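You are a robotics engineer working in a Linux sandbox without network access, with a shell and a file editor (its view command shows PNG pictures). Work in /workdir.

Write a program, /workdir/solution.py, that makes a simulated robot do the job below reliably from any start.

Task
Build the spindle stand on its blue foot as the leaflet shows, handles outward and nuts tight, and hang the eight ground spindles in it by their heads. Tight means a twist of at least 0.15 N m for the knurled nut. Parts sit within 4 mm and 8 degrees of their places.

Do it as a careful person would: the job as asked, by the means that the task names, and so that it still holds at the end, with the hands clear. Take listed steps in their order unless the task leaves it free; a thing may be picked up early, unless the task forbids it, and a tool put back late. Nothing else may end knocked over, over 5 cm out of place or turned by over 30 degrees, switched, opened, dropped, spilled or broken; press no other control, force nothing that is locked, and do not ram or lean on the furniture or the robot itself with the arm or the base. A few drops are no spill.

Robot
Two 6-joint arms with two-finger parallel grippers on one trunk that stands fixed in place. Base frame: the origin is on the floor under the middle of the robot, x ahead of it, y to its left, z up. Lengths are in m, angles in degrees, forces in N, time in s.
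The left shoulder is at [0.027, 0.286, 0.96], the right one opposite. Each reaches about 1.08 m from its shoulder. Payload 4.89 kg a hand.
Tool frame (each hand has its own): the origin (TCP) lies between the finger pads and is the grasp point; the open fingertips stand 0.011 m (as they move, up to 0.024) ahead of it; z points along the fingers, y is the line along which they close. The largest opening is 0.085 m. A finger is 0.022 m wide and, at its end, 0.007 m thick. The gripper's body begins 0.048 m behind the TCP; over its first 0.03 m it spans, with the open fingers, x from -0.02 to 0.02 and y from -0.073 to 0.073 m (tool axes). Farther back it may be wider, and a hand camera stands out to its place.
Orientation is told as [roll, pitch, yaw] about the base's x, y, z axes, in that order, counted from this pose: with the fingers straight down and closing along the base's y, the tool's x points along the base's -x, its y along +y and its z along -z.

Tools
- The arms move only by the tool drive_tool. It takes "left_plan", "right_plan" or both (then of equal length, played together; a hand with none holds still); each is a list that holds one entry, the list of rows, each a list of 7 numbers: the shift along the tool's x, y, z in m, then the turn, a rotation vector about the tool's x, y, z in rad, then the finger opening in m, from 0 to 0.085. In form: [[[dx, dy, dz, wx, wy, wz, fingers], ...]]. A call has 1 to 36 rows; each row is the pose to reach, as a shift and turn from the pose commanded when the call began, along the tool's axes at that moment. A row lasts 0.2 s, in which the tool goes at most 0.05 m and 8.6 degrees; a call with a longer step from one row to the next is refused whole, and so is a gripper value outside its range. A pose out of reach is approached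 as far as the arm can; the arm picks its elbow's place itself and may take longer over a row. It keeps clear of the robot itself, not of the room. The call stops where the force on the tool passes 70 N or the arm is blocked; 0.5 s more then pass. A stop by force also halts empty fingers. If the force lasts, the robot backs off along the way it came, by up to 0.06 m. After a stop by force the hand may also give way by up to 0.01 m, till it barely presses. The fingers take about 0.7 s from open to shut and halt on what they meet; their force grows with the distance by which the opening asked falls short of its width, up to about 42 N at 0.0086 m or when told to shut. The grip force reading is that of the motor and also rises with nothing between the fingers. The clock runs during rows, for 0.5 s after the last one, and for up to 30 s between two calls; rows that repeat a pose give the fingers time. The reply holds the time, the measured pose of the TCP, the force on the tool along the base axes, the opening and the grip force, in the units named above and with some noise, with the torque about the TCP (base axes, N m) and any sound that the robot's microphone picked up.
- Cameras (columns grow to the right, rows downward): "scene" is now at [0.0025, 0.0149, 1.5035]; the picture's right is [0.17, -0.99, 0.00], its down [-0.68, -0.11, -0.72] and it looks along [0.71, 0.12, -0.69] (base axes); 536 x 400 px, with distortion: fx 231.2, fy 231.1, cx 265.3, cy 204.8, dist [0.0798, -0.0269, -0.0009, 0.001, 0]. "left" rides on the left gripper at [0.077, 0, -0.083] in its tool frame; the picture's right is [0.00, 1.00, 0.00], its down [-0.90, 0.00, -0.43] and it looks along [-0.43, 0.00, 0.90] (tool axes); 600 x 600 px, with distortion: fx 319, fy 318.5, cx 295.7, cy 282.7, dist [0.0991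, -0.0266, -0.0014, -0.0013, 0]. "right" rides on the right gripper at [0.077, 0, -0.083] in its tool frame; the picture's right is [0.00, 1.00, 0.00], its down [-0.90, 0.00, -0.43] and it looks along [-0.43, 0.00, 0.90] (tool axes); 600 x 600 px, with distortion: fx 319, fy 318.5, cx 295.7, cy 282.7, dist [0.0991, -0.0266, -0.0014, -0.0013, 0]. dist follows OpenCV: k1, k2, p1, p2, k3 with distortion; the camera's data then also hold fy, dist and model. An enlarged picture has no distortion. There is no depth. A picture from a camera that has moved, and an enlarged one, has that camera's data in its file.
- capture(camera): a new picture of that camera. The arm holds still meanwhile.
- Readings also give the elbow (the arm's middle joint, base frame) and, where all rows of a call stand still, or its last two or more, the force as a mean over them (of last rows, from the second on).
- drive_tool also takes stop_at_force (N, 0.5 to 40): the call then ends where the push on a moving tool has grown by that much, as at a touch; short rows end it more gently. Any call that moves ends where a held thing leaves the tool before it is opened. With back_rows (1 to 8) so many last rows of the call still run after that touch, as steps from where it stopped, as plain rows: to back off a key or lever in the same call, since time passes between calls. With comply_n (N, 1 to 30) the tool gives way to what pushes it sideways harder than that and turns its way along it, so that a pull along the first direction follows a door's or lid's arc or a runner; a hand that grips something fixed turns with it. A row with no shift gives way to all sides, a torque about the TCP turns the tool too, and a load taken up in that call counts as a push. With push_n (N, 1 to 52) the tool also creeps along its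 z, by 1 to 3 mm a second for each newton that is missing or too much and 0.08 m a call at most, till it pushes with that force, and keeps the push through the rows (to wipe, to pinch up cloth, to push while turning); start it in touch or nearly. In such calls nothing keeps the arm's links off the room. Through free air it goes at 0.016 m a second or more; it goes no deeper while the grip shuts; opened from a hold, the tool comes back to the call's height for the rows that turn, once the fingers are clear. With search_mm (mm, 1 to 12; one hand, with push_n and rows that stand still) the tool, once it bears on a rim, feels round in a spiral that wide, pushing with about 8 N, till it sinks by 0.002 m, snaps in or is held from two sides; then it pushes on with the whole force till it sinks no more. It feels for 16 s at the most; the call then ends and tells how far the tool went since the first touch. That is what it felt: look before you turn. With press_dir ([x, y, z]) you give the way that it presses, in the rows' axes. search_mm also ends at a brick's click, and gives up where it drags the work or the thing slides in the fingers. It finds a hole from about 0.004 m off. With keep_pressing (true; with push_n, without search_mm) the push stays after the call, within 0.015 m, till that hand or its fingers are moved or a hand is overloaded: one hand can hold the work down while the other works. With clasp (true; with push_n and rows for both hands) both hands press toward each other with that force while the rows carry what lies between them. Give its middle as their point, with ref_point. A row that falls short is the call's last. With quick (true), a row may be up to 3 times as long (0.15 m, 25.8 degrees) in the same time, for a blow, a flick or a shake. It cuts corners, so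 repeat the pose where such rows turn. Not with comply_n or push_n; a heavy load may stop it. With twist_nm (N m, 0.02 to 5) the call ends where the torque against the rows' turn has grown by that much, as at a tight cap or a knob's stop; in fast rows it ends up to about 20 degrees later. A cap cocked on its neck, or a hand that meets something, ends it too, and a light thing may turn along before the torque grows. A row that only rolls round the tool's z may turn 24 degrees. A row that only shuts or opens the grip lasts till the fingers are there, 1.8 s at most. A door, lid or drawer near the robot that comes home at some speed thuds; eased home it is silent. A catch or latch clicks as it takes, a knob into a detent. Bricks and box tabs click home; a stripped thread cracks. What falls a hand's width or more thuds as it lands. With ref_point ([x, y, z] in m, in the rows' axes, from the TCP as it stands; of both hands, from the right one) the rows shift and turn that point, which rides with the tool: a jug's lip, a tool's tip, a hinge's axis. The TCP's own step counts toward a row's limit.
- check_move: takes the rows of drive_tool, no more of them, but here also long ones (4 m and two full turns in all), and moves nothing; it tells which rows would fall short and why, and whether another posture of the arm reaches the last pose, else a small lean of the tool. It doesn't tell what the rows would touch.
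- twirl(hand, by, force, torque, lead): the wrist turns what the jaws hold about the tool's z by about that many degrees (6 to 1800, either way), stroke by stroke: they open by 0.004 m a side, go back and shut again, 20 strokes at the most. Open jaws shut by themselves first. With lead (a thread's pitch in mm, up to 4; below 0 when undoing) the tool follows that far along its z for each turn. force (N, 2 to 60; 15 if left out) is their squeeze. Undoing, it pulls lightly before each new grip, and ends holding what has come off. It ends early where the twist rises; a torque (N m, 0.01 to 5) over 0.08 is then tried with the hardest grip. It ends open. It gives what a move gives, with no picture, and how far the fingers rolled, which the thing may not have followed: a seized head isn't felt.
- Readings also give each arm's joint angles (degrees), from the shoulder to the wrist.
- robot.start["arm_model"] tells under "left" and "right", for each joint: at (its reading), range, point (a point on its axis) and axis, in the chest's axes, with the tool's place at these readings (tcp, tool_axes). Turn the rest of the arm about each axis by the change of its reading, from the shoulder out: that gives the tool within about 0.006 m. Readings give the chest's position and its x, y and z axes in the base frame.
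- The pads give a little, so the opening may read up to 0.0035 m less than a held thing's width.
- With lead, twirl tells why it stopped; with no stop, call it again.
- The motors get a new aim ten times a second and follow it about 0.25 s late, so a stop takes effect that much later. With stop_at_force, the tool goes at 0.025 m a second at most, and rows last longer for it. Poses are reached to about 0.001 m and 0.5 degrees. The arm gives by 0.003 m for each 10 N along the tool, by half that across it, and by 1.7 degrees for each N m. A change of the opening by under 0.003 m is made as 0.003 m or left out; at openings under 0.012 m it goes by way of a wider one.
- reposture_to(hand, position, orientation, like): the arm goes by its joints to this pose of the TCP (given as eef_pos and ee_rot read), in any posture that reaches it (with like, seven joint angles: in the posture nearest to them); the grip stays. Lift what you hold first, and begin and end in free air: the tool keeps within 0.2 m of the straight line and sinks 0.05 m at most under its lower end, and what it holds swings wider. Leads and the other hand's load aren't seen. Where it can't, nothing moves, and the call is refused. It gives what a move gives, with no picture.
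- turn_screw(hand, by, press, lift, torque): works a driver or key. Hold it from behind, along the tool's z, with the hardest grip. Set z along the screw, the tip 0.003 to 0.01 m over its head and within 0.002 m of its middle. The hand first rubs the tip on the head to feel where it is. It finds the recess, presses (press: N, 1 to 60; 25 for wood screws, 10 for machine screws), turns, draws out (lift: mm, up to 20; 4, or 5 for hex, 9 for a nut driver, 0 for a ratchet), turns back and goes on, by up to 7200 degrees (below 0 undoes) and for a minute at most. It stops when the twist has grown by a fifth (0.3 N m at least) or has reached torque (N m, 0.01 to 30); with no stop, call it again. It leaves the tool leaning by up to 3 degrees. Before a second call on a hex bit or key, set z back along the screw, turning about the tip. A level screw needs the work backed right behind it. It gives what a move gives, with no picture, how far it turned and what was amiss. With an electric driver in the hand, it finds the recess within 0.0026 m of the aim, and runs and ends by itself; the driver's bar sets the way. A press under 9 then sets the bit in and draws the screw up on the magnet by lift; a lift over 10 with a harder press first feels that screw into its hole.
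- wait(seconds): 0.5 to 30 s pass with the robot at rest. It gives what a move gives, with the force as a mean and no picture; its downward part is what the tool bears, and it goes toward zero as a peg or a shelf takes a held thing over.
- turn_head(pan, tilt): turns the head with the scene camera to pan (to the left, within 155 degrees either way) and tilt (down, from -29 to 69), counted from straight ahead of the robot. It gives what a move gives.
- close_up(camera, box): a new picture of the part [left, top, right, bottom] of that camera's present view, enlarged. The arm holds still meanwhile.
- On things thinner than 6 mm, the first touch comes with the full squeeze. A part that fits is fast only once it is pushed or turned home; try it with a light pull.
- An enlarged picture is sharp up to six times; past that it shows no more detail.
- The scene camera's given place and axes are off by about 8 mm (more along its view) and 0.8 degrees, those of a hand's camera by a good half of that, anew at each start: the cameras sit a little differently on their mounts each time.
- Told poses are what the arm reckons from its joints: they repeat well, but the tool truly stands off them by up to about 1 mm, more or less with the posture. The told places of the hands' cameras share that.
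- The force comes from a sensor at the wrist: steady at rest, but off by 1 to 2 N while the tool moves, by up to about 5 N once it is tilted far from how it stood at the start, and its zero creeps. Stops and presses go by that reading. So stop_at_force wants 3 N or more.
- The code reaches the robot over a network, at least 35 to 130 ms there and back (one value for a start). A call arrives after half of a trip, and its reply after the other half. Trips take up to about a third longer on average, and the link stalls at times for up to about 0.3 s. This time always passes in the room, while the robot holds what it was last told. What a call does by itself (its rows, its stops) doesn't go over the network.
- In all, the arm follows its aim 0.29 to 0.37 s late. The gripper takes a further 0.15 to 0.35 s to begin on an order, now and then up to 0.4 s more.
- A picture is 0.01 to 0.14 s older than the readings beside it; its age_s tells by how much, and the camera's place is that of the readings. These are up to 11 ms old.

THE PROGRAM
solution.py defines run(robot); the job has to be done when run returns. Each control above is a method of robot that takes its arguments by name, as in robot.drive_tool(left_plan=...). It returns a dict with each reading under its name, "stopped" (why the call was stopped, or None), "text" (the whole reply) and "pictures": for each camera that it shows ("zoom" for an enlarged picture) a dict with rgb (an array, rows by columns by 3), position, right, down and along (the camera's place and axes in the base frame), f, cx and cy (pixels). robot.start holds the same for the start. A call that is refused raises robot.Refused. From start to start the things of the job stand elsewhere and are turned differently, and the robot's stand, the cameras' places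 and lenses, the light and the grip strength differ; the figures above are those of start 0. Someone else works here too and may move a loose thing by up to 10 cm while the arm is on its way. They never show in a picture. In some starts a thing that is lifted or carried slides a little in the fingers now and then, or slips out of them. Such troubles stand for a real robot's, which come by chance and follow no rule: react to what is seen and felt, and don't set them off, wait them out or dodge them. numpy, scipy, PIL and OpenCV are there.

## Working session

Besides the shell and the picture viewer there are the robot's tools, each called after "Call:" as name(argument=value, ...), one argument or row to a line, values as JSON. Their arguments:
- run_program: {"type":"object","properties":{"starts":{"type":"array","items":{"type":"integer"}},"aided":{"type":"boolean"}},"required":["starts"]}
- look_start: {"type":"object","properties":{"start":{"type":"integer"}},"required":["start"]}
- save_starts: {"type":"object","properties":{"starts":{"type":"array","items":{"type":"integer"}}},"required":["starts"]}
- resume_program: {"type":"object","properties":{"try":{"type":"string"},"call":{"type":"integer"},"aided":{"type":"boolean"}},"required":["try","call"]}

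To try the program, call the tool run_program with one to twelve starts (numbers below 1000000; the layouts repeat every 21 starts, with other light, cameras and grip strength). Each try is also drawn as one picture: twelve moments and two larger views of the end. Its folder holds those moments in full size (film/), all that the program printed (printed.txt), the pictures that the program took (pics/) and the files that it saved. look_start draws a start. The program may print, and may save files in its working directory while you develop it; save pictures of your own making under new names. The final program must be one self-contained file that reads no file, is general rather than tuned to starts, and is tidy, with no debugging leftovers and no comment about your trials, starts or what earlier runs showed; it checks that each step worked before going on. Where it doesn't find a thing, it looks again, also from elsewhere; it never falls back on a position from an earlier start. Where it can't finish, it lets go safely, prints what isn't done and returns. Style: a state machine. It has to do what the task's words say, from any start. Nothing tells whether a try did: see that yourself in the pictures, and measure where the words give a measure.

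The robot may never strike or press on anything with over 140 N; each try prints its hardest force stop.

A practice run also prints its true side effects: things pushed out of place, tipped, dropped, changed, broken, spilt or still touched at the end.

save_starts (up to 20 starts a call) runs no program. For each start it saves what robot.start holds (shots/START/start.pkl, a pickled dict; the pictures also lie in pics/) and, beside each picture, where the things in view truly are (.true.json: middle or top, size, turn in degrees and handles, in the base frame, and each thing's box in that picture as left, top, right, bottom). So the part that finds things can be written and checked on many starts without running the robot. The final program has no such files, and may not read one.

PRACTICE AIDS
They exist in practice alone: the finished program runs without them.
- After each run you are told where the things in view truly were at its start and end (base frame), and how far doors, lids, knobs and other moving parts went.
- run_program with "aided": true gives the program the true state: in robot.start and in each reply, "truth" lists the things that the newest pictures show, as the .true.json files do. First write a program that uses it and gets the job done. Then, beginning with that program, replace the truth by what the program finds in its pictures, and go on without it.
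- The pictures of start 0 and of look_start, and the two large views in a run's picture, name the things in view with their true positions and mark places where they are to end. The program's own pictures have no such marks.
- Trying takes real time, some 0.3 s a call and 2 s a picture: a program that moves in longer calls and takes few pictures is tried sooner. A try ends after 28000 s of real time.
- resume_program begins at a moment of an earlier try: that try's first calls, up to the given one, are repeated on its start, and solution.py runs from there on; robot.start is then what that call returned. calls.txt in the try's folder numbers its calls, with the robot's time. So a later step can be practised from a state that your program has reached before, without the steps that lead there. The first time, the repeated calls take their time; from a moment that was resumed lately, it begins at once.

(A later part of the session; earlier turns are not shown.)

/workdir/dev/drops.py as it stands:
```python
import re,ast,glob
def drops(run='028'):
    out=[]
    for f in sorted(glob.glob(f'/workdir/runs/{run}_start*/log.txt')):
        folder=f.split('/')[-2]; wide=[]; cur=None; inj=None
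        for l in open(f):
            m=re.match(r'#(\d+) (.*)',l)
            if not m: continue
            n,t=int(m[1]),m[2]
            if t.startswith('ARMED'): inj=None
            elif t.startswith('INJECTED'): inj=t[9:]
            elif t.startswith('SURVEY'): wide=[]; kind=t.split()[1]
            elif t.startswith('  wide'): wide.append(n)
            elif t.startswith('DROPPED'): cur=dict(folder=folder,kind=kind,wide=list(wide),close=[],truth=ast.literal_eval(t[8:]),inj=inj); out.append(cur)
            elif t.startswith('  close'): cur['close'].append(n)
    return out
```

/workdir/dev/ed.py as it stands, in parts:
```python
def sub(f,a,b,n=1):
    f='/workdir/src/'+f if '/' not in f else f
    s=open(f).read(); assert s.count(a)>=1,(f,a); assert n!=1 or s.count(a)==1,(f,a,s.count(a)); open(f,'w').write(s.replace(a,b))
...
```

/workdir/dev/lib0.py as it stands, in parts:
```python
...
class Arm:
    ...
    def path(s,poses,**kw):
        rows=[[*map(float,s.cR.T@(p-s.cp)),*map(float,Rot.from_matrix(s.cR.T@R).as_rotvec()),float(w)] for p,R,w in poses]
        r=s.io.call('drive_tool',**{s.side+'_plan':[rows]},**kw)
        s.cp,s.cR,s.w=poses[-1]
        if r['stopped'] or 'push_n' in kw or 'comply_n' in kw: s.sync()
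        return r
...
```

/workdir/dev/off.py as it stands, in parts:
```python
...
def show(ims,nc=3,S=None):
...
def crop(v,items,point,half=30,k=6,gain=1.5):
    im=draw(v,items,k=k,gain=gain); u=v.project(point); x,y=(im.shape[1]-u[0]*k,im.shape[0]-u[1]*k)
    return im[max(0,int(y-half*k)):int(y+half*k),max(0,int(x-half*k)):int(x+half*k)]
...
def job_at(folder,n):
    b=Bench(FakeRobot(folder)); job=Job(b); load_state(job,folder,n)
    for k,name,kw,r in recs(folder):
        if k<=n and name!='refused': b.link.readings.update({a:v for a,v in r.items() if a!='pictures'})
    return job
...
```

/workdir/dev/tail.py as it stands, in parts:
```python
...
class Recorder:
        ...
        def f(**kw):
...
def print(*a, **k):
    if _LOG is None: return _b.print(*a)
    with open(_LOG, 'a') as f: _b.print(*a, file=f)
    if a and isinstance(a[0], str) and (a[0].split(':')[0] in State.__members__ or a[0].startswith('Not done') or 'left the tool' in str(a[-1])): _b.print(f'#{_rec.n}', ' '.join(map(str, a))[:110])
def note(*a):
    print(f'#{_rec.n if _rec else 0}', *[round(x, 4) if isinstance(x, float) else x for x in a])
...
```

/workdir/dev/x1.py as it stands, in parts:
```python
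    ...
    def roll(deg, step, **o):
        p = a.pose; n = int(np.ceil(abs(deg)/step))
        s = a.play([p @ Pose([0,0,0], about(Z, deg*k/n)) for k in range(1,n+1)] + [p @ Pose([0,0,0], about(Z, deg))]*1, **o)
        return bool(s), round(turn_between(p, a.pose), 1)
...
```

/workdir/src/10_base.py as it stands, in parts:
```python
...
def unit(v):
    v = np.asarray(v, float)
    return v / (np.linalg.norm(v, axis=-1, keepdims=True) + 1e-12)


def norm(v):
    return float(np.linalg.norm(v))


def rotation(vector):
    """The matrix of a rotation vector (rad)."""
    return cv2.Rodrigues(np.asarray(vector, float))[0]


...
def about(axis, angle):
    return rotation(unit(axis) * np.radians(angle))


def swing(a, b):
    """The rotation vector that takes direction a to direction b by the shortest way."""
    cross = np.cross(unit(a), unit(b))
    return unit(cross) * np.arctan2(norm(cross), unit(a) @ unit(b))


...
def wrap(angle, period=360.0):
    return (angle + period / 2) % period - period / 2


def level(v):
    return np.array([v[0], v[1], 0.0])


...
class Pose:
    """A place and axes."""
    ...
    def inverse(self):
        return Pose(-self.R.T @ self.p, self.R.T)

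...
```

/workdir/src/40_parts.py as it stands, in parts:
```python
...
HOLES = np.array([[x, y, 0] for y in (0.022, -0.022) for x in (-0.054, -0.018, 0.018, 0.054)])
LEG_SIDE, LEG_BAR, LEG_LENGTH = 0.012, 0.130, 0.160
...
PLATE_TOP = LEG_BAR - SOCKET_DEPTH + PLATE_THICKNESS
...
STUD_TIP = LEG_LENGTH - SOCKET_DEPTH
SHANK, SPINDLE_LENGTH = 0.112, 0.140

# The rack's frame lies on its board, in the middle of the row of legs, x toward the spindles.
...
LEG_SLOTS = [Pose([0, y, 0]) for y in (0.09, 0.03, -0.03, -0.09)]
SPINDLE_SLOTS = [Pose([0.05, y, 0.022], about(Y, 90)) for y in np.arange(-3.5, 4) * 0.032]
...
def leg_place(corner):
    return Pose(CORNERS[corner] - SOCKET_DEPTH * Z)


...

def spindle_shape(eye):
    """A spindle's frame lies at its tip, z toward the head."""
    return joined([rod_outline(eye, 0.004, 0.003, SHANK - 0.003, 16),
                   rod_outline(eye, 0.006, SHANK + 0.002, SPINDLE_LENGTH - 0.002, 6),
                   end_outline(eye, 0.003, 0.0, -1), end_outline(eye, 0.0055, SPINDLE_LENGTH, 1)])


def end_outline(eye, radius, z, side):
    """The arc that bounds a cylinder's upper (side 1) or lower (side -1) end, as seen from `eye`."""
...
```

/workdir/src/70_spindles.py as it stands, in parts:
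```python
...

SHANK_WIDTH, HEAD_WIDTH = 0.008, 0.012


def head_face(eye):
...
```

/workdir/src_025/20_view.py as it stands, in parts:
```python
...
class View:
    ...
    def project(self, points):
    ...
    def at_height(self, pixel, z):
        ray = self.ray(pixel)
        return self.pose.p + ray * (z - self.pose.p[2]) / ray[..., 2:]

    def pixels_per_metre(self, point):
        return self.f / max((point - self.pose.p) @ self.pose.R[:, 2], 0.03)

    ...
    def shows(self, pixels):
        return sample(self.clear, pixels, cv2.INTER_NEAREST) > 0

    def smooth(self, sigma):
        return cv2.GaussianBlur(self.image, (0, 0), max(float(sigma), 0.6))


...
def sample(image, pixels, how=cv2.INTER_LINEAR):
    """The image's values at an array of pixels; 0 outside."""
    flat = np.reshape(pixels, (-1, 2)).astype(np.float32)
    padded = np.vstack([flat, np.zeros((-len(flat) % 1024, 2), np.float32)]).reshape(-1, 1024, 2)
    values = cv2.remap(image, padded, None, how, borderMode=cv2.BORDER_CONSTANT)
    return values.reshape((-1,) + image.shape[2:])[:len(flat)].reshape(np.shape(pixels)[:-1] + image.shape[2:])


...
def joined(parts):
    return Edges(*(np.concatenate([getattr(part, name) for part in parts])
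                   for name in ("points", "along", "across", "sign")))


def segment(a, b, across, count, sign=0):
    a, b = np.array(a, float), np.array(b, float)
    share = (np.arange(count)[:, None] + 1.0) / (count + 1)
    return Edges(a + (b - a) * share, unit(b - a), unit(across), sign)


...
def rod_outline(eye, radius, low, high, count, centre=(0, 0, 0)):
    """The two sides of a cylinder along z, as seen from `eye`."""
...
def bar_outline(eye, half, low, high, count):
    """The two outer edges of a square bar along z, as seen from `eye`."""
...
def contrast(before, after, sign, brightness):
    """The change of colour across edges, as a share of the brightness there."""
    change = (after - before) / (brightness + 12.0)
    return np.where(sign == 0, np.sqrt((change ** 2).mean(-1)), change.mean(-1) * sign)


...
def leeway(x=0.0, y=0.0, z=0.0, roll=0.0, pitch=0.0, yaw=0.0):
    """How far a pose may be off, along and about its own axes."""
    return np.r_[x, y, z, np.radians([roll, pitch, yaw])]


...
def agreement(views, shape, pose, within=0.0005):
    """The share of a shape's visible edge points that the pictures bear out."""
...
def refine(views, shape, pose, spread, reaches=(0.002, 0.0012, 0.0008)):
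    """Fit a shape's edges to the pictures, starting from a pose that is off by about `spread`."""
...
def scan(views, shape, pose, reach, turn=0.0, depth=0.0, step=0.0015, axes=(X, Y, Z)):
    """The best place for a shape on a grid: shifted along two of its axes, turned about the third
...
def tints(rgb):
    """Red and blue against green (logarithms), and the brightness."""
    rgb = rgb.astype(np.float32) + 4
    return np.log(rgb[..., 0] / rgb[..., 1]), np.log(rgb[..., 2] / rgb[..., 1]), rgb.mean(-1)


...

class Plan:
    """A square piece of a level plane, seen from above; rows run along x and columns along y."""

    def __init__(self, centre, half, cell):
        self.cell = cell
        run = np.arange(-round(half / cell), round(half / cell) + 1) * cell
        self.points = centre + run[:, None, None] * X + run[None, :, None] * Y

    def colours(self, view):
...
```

View /workdir/pics/m.png

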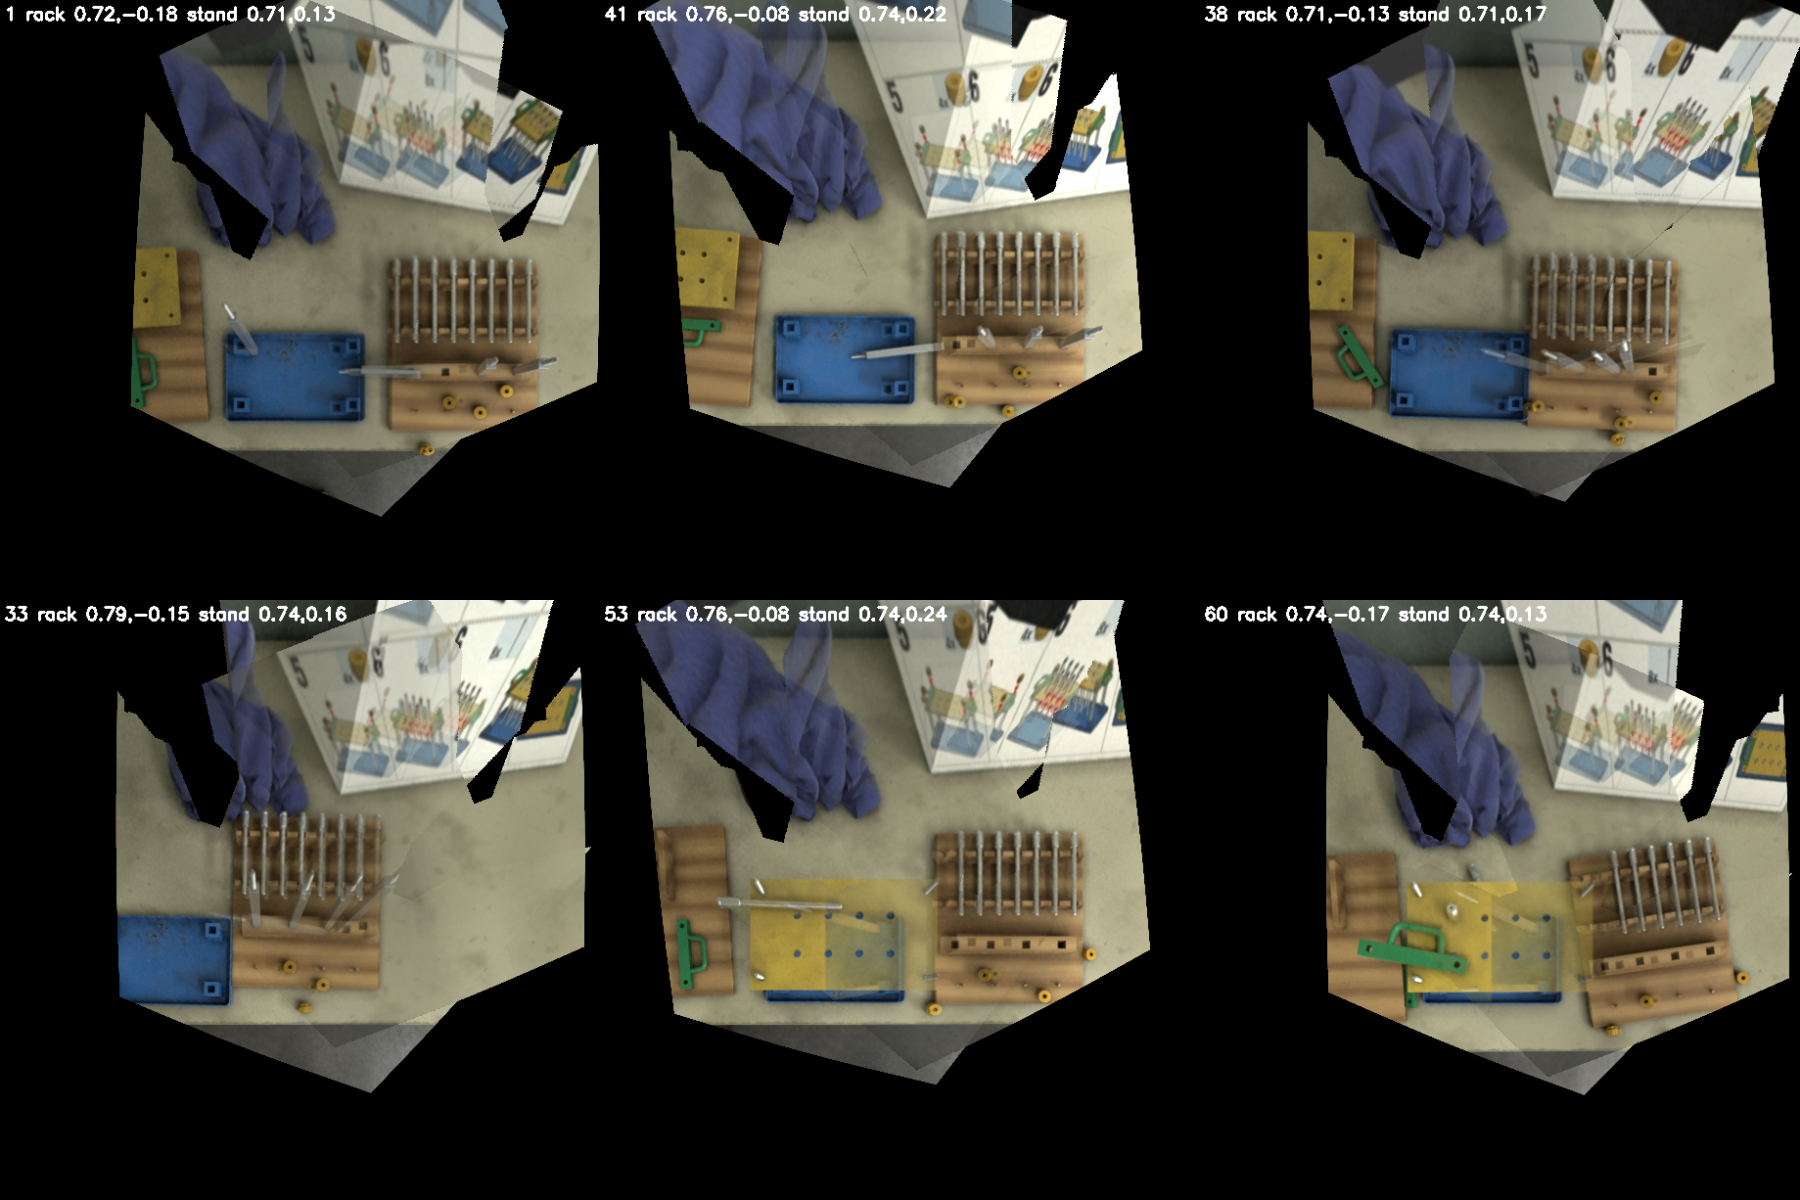

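```bash
cd /workdir && cp -r src src_028 && cat > src/57_rods.py <<'E'


# ---------------------------------------------------------------- legs and spindles that lie about


class Rod:
    """A kind of long steel part; its frame lies at its lower end, z along it."""

    def __init__(self, name, shape, width, length, spins):
        self.name, self.shape, self.width, self.length, self.spins = name, shape, width, length, spins

    def same(self, a, b):
        """Whether two poses are those of one part."""
        middle = b.inverse()(a(self.length / 2 * Z))
        return norm(middle[:2]) < 0.005 and abs(middle[2] - self.length / 2) < 0.05 and abs(a.R[:, 2] @ b.R[:, 2]) > 0.995


LEG = Rod("leg", whole_leg, LEG_SIDE, LEG_LENGTH, range(0, 360, 90))
SPINDLE = Rod("spindle", spindle_shape, SHANK_WIDTH, SPINDLE_LENGTH, range(0, 360, 15))
STREAK = 0.09


def streaks(view, centre, half, width):
    """The two ends of each grey streak of a given width that a picture shows in a level plane."""
    plan = Plan(centre, half, width / 6)
    colours, seen = plan.colours(view)
    steel = cv2.erode(seen.astype(np.uint8), np.ones((11, 11))) * is_steel(colours).astype(np.float32)
    size, middle = steel.shape, len(steel) // 2
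    best, ways = np.zeros(size, np.float32), np.zeros(size)
    for way in range(0, 180, 3):
        turn = cv2.getRotationMatrix2D((middle, middle), -way, 1)
        image = cv2.blur(cv2.warpAffine(colours, turn, size), (1, 5))
        edge = contrast(np.roll(image, 1, 1), np.roll(image, -1, 1), 0, image.mean(-1, keepdims=True))
        edge = cv2.dilate(np.minimum(edge, 0.12), np.ones((1, 3)))
        both = np.minimum(np.roll(edge, 3, 1), np.roll(edge, -3, 1)) * cv2.warpAffine(steel, turn, size)
        score = cv2.warpAffine(cv2.blur(both, (3, int(STREAK / plan.cell) | 1)), turn, size, flags=cv2.WARP_INVERSE_MAP)
        ways[score > best] = way
        best = np.maximum(best, score)
    found = []
    while best.max() > 0.045 and len(found) < 24:
        cell = np.unravel_index(best.argmax(), size)
        along = Pose(plan.points[cell], about(Z, ways[cell]))
        found.append(along([[-STREAK / 2, 0, 0], [STREAK / 2, 0, 0]]))
        best[(np.abs(along.inverse()(plan.points))[..., :2] < [0.07, width]).all(-1)
             & (np.abs(wrap(ways - ways[cell], 180)) < 14)] = 0
    return found


def streak_in_space(views, view, ends, width, top):
    """The ends of a streak of one picture, at the heights that the other pictures bear out best; and a score."""
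    heights = top + np.arange(0.003, 0.17, 0.004)[:, None]
    first, second = (view.pose.p + (end - view.pose.p) * (heights - view.pose.p[2]) / (end - view.pose.p)[2] for end in ends)
    a, b = np.repeat(first, len(second), 0), np.tile(second, (len(first), 1))
    points, scores = np.linspace(a, b, 16, axis=1), []
    for other in views:
        across = unit(np.cross(b - a, a - other.pose.p))[:, None]
        pixels = np.array([other.project(points + k * width * across) for k in (-0.7, -0.3, 0, 0.3, 0.7)])
        colours = sample(other.smooth(0.12 * width * other.pixels_per_metre(ends[0])), pixels)
        edges = contrast(colours[[1, 3]], colours[[0, 4]], 0, colours.mean((0, -1))[..., None])
        both = np.minimum(edges.min(0), 0.15) * is_steel(colours[2])
        scores.append(np.where(other.shows(pixels).all(0), both, 0.02).mean(1))
    score = np.mean(scores, 0) * (np.linalg.norm(b - a, axis=1) < 0.16)
    return a[score.argmax()], b[score.argmax()], score.max()


def fit_rod(views, rod, a, b):
    """The pose of a part that lies along the line through two points, and how well the pictures bear it out."""
    fits = []
    for along in (unit(b - a), unit(a - b)):
        aside = unit(np.cross(Z, along)) if abs(along[2]) < 0.9 else unit(np.cross(along, X))
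        pose = Pose((a + b - rod.length * along) / 2, np.column_stack([np.cross(aside, along), aside, along]))
        for reach, spread in ((0.06, leeway(0.002, 0.002, 0, 2, 2)), (0.03, leeway(0.001, 0.001, 0.002, 1, 1, 8))):
            pose = scan(views, rod.shape, pose, (reach, 0), axes=(Z, X, Y))
            pose = refine(views, rod.shape, pose, spread)
        fits.append((pose, agreement(views, rod.shape, pose)))
    return max(fits, key=lambda fit: fit[1])


def rods_in(views, rod, centre, half, top, known):
    """The parts of a kind that pictures show round a place, leaving out the known ones; the clearest first."""
    lines = [streak_in_space(views, view, ends, rod.width, top)
             for view, height in product(views, (0.018, 0.11))
             for ends in streaks(view, at_height(centre, top + height), half, rod.width)]
    taken, fits = list(known), []
    for a, b, score in sorted(lines, key=lambda line: -line[2]):
        rough = Pose((a + b) / 2, rotation(swing(Z, b - a))) @ Pose(-rod.length / 2 * Z)
        if score > 0.045 and len(taken) < len(known) + 24 and not any(rod.same(rough, pose) for pose in taken):
            pose, share = fit_rod(views, rod, a, b)
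            note("  rod", round(score, 3), pose(rod.length / 2 * Z), pose.R[:, 2], share)
            if share > 0.5 and not any(rod.same(pose, other) for other in known + [fit[0] for fit in fits]):
                fits.append((pose, share))
            taken += [rough, pose]
    return sorted(fits, key=lambda fit: -fit[1])
E
python3 - <<'E'
import sys; sys.path.insert(0,'dev')
from ed import *
sub('70_spindles.py','SHANK_WIDTH, HEAD_WIDTH = 0.008, 0.012\n\n','')
sub('40_parts.py','SHANK, SPINDLE_LENGTH = 0.112, 0.140\n','SHANK, SPINDLE_LENGTH, SHANK_WIDTH, HEAD_WIDTH = 0.112, 0.140, 0.008, 0.012\n')
sub('40_parts.py','def spindle_shape(eye):','''def whole_leg(eye):
    """A leg seen from the side."""
    aside = 0.005 * np.cross(Z, unit(level(eye)))
    return joined([bar_outline(eye, 0.0058, 0.0, LEG_BAR, 18), rod_outline(eye, 0.003, LEG_BAR + 0.003, LEG_LENGTH, 7),
                   segment(-aside, aside, -Z, 4), end_outline(eye, 0.0027, LEG_LENGTH, 1)])


def spindle_shape(eye):''')
sub('20_view.py','class Plan:','''def is_steel(rgb):
    red, blue, _ = tints(rgb)
    return (np.abs(red) < 0.17) & (blue > -0.36) & (blue < 0.2)


class Plan:''')
E
cat > dev/r1.py <<'E'
exec(open('dev/off.py').read()); exec(open('dev/drops.py').read())
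D=drops(); verbose='-v' in sys.argv
if not verbose: note=lambda *a:None
for i in [int(a) for a in sys.argv[1:] if a!='-v']:
    d=D[i]; rod=LEG if d['kind']=='leg' else SPINDLE; c=np.array(d['truth']['centre']); b=job_at(d['folder'],d['wide'][0]).bench
    known=[b.rack@s for s in SPINDLE_SLOTS+LEG_SLOTS]+[b.stand@leg_place(k) for k in range(4)]+[b.stand@Pose(h+(PLATE_TOP-SHANK)*Z) for h in HOLES]
    for name,ns,cen,half in (('R',d['wide'][:3],b.rack([0.03,0.03,0]),0.27),('L',d['wide'][3:],b.stand.p,0.27),('C',d['close'],c,0.13)):
        if norm(level(c-cen))>0.24: continue
        vs=[seen(d['folder'],n) for n in ns]; t=time.time()
        fits=rods_in(vs,rod,cen,half,b.top,known)
        print(i,d['kind'],name,'true',c,d['truth']['tilt'],'|',' '.join(f"[{norm(p(rod.length/2*Z)-c)*1e3:.0f}mm t{p.tilt:.0f} {s:.2f}]" for p,s in fits[:6]),f'{time.time()-t:.0f}s',flush=True)
E
(python3 dev/r1.py 0 1 2 4 41 42 > /tmp/a.txt 2>&1 &  python3 dev/r1.py 11 53 54 55 56 60 61 62 63 > /tmp/b.txt 2>&1; wait); cat /tmp/a.txt /tmp/b.txt
```

```text
0 leg L true [0.753 0.211 0.824] 5 | [268mm t92 0.58] [272mm t91 0.55] [98mm t91 0.53] 10s
0 leg C true [0.753 0.211 0.824] 5 | [103mm t90 0.53] 8s
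1 leg R true [ 0.714 -0.033  0.773] 105 | [1mm t105 0.79] 10s
1 leg L true [ 0.714 -0.033  0.773] 105 | [3mm t104 0.77] [245mm t175 0.73] [1mm t113 0.58] [128mm t91 0.57] [40mm t91 0.56] 9s
1 leg C true [ 0.714 -0.033  0.773] 105 | [23mm t75 0.72] 8s
2 leg R true [ 0.701 -0.006  0.761] 86 | [72mm t102 0.80] [1mm t88 0.64] 10s
2 leg L true [ 0.701 -0.006  0.761] 86 | [71mm t103 0.74] 10s
2 leg C true [ 0.701 -0.006  0.761] 86 | [6mm t86 0.60] [77mm t90 0.53] 8s
4 leg R true [ 0.824 -0.054  0.769] 103 | [2mm t104 0.73] [132mm t87 0.67] [8mm t79 0.58] 10s
4 leg L true [ 0.824 -0.054  0.769] 103 | [4mm t108 0.59] [97mm t93 0.54] [334mm t90 0.51] 10s
4 leg C true [ 0.824 -0.054  0.769] 103 |  9s
41 leg R true [0.754 0.134 0.757] 98 | [3mm t100 0.75] [7mm t93 0.69] 10s
41 leg L true [0.754 0.134 0.757] 98 | [21mm t79 0.70] [128mm t92 0.59] 10s
41 leg C true [0.754 0.134 0.757] 98 | [22mm t82 0.73] 8s
42 leg R true [ 0.763 -0.144  0.843] 26 | [291mm t100 0.77] [238mm t80 0.72] [286mm t93 0.67] 10s
42 leg C true [ 0.763 -0.144  0.843] 26 | [190mm t84 0.51] [181mm t95 0.50] 8s
11 spindle R true [ 0.753 -0.076  0.768] 109 | [14mm t107 0.65] 13s
11 spindle L true [ 0.753 -0.076  0.768] 109 | [127mm t91 0.56] [158mm t88 0.56] 13s
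11 spindle C true [ 0.753 -0.076  0.768] 109 | [1mm t109 0.78] 9s
53 spindle L true [0.774 0.311 0.884] 90 | [433mm t94 0.55] [181mm t88 0.51] 13s
53 spindle C true [0.774 0.311 0.884] 90 | [13mm t87 0.52] 9s
54 spindle R true [ 0.785 -0.012  0.755] 89 | [109mm t97 0.54] [108mm t91 0.51] 13s
54 spindle C true [ 0.785 -0.012  0.755] 89 | [102mm t89 0.53] 9s
55 spindle R true [ 0.865 -0.021  0.774] 88 | [199mm t91 0.51] [3mm t97 0.51] [80mm t97 0.51] 13s
55 spindle C true [ 0.865 -0.021  0.774] 88 | [83mm t92 0.56] [1mm t90 0.51] 9s
56 spindle R true [ 0.876 -0.059  0.775] 85 | [41mm t96 0.51] 12s
56 spindle C true [ 0.876 -0.059  0.775] 85 | [40mm t88 0.51] 8s
60 spindle L true [0.85  0.144 0.755] 98 | [310mm t94 0.61] [339mm t92 0.61] [349mm t88 0.58] 12s
60 spindle C true [0.85  0.144 0.755] 98 |  9s
61 spindle C true [0.968 0.234 0.782] 122 | [151mm t104 0.58] [4mm t120 0.57] 8s
62 spindle R true [ 0.745 -0.087  0.755] 89 | [382mm t31 0.64] 12s
62 spindle L true [ 0.745 -0.087  0.755] 89 | [161mm t89 0.58] [126mm t83 0.58] [138mm t94 0.56] [79mm t87 0.54] 12s
62 spindle C true [ 0.745 -0.087  0.755] 89 | [95mm t91 0.52] 9s
63 spindle R true [ 0.78  -0.034  0.762] 90 | [1mm t92 0.71] 13s
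63 spindle L true [ 0.78  -0.034  0.762] 90 | [96mm t86 0.56] 12s
63 spindle C true [ 0.78  -0.034  0.762] 90 | [3mm t91 0.77] 8s
```

```bash
cd /workdir && cat > dev/r2.py <<'E'
exec(open('dev/off.py').read()); exec(open('dev/drops.py').read())
D=drops(); note=lambda *a:None; ims=[]
for i in map(int,sys.argv[1:]):
    d=D[i]; rod=LEG if d['kind']=='leg' else SPINDLE; c=np.array(d['truth']['centre']); b=job_at(d['folder'],d['wide'][0]).bench
    vs=[seen(d['folder'],n) for n in d['close']]
    fits=rods_in(vs,rod,c,0.13,b.top,[]); fits=sorted(fits,key=lambda f:norm(f[0](rod.length/2*Z)-c))[:1]
    print(i,[(p(rod.length/2*Z)-c,p.tilt,s) for p,s in fits],d['truth']['tilt'])
    for v in vs:
        im=crop(v,[(rod.shape,p) for p,s in fits]+[[c]],c,half=120,k=2,gain=1.3).copy(); cv2.putText(im,str(i),(4,24),0,0.9,(255,255,255),2); ims.append(im)
show(ims,6,330)
E
python3 dev/r2.py 1 2 4 41 42 0 53 55 60 62
```

```text
1 [(array([-0.0017, -0.0223,  0.0049]), np.float64(75.18338648336218), np.float64(0.7175141242937854))] 105
2 [(array([-0.0007, -0.006 ,  0.0018]), np.float64(85.60484946371045), np.float64(0.5988700564971752))] 86
4 [] 103
41 [(array([-0.0005, -0.0221,  0.0018]), np.float64(81.82969978585703), np.float64(0.7344632768361582))] 98
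42 [] 26
0 [(array([-0.0516,  0.048 , -0.075 ]), np.float64(90.1230685243105), np.float64(0.525))] 5
53 [(array([ 0.0026, -0.0038, -0.0123]), np.float64(86.74748223712724), np.float64(0.5185185185185185))] 90
55 [(array([0.0003, 0.0008, 0.0004]), np.float64(89.74505121340599), np.float64(0.5123456790123457))] 88
60 [] 98
62 [(array([-0.083 ,  0.0464, -0.0057]), np.float64(90.86682747093968), np.float64(0.5182481751824818))] 89
```

View /workdir/pics/m.png

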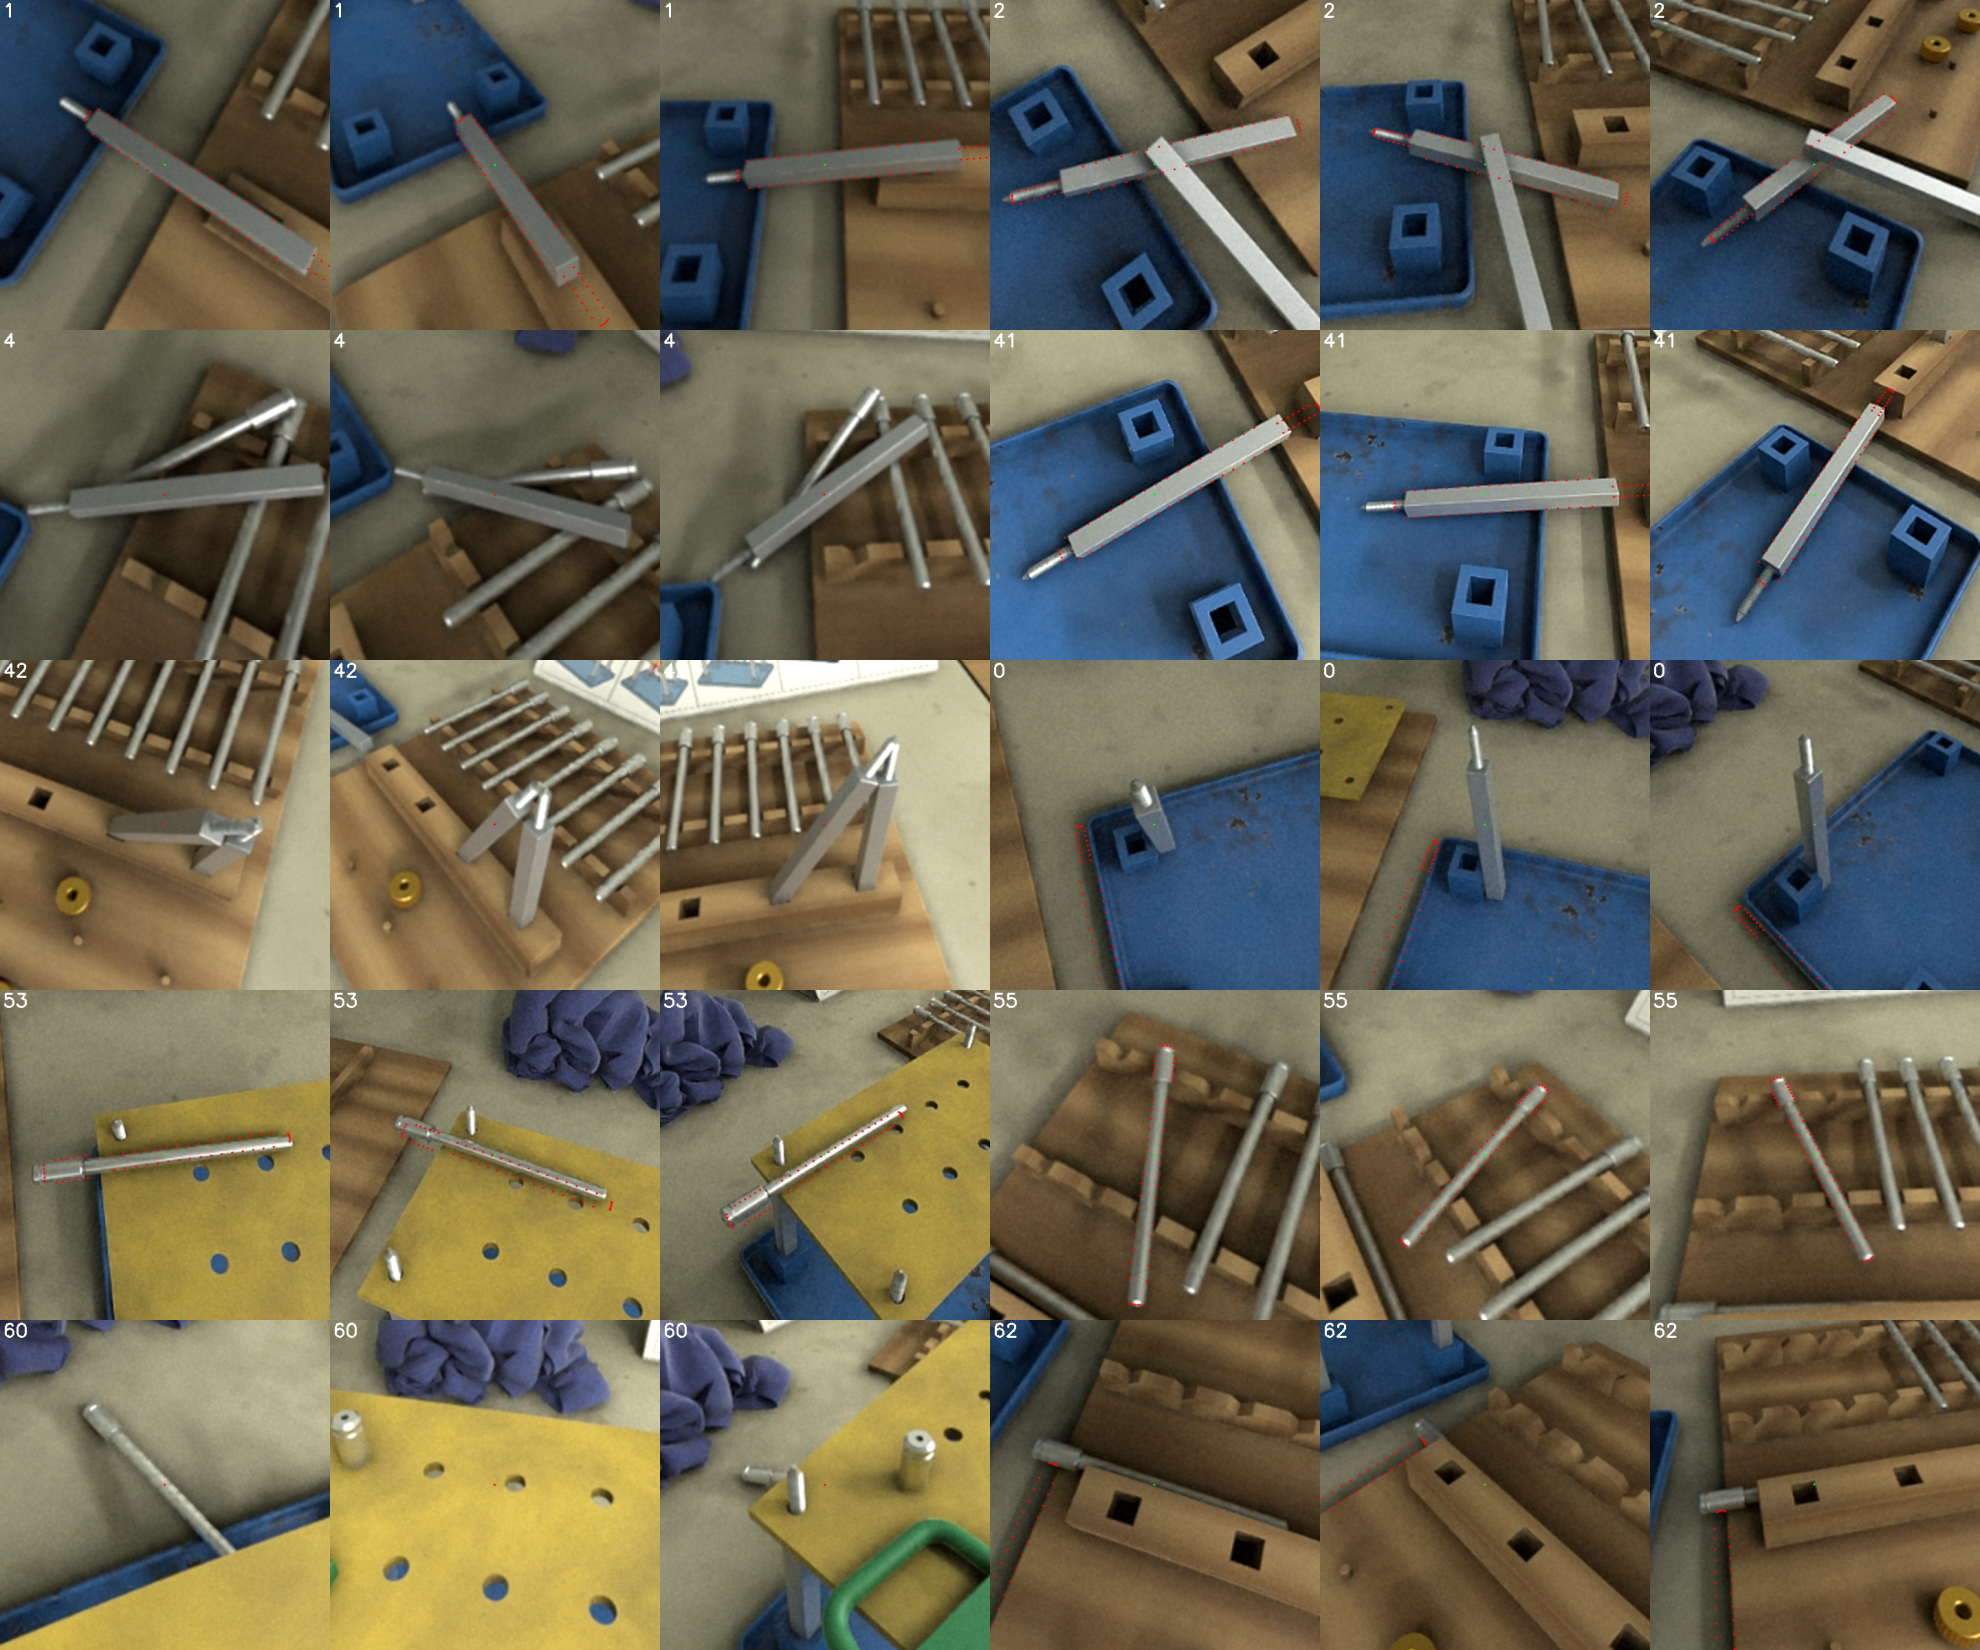

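```bash
cd /workdir && cat > dev/r3.py <<'E'
exec(open('dev/off.py').read()); exec(open('dev/drops.py').read())
D=drops(); ims=[]
for i,k in ((1,0),(2,0),(4,0),(41,0),(42,2),(0,1),(53,0),(55,0),(60,0),(62,0),(19,0),(61,0)):
    d=D[i]; c=np.array(d['truth']['centre']); v=seen(d['folder'],d['close'][k])
    r,bl,_=tints(v.smooth(1.2)); g=np.clip((bl+0.3)/0.4,0,1)*(np.abs(r)<0.17)
    v.image=cv2.applyColorMap((g*255).astype(np.uint8),cv2.COLORMAP_JET)[...,::-1].astype(np.float32)
    im=crop(v,[],c,half=150,k=2,gain=1).copy(); cv2.putText(im,str(i),(4,24),0,0.9,(255,255,255),2); ims.append(im)
show(ims,4,400)
E
python3 dev/r3.py
```

```text
(no output)
```

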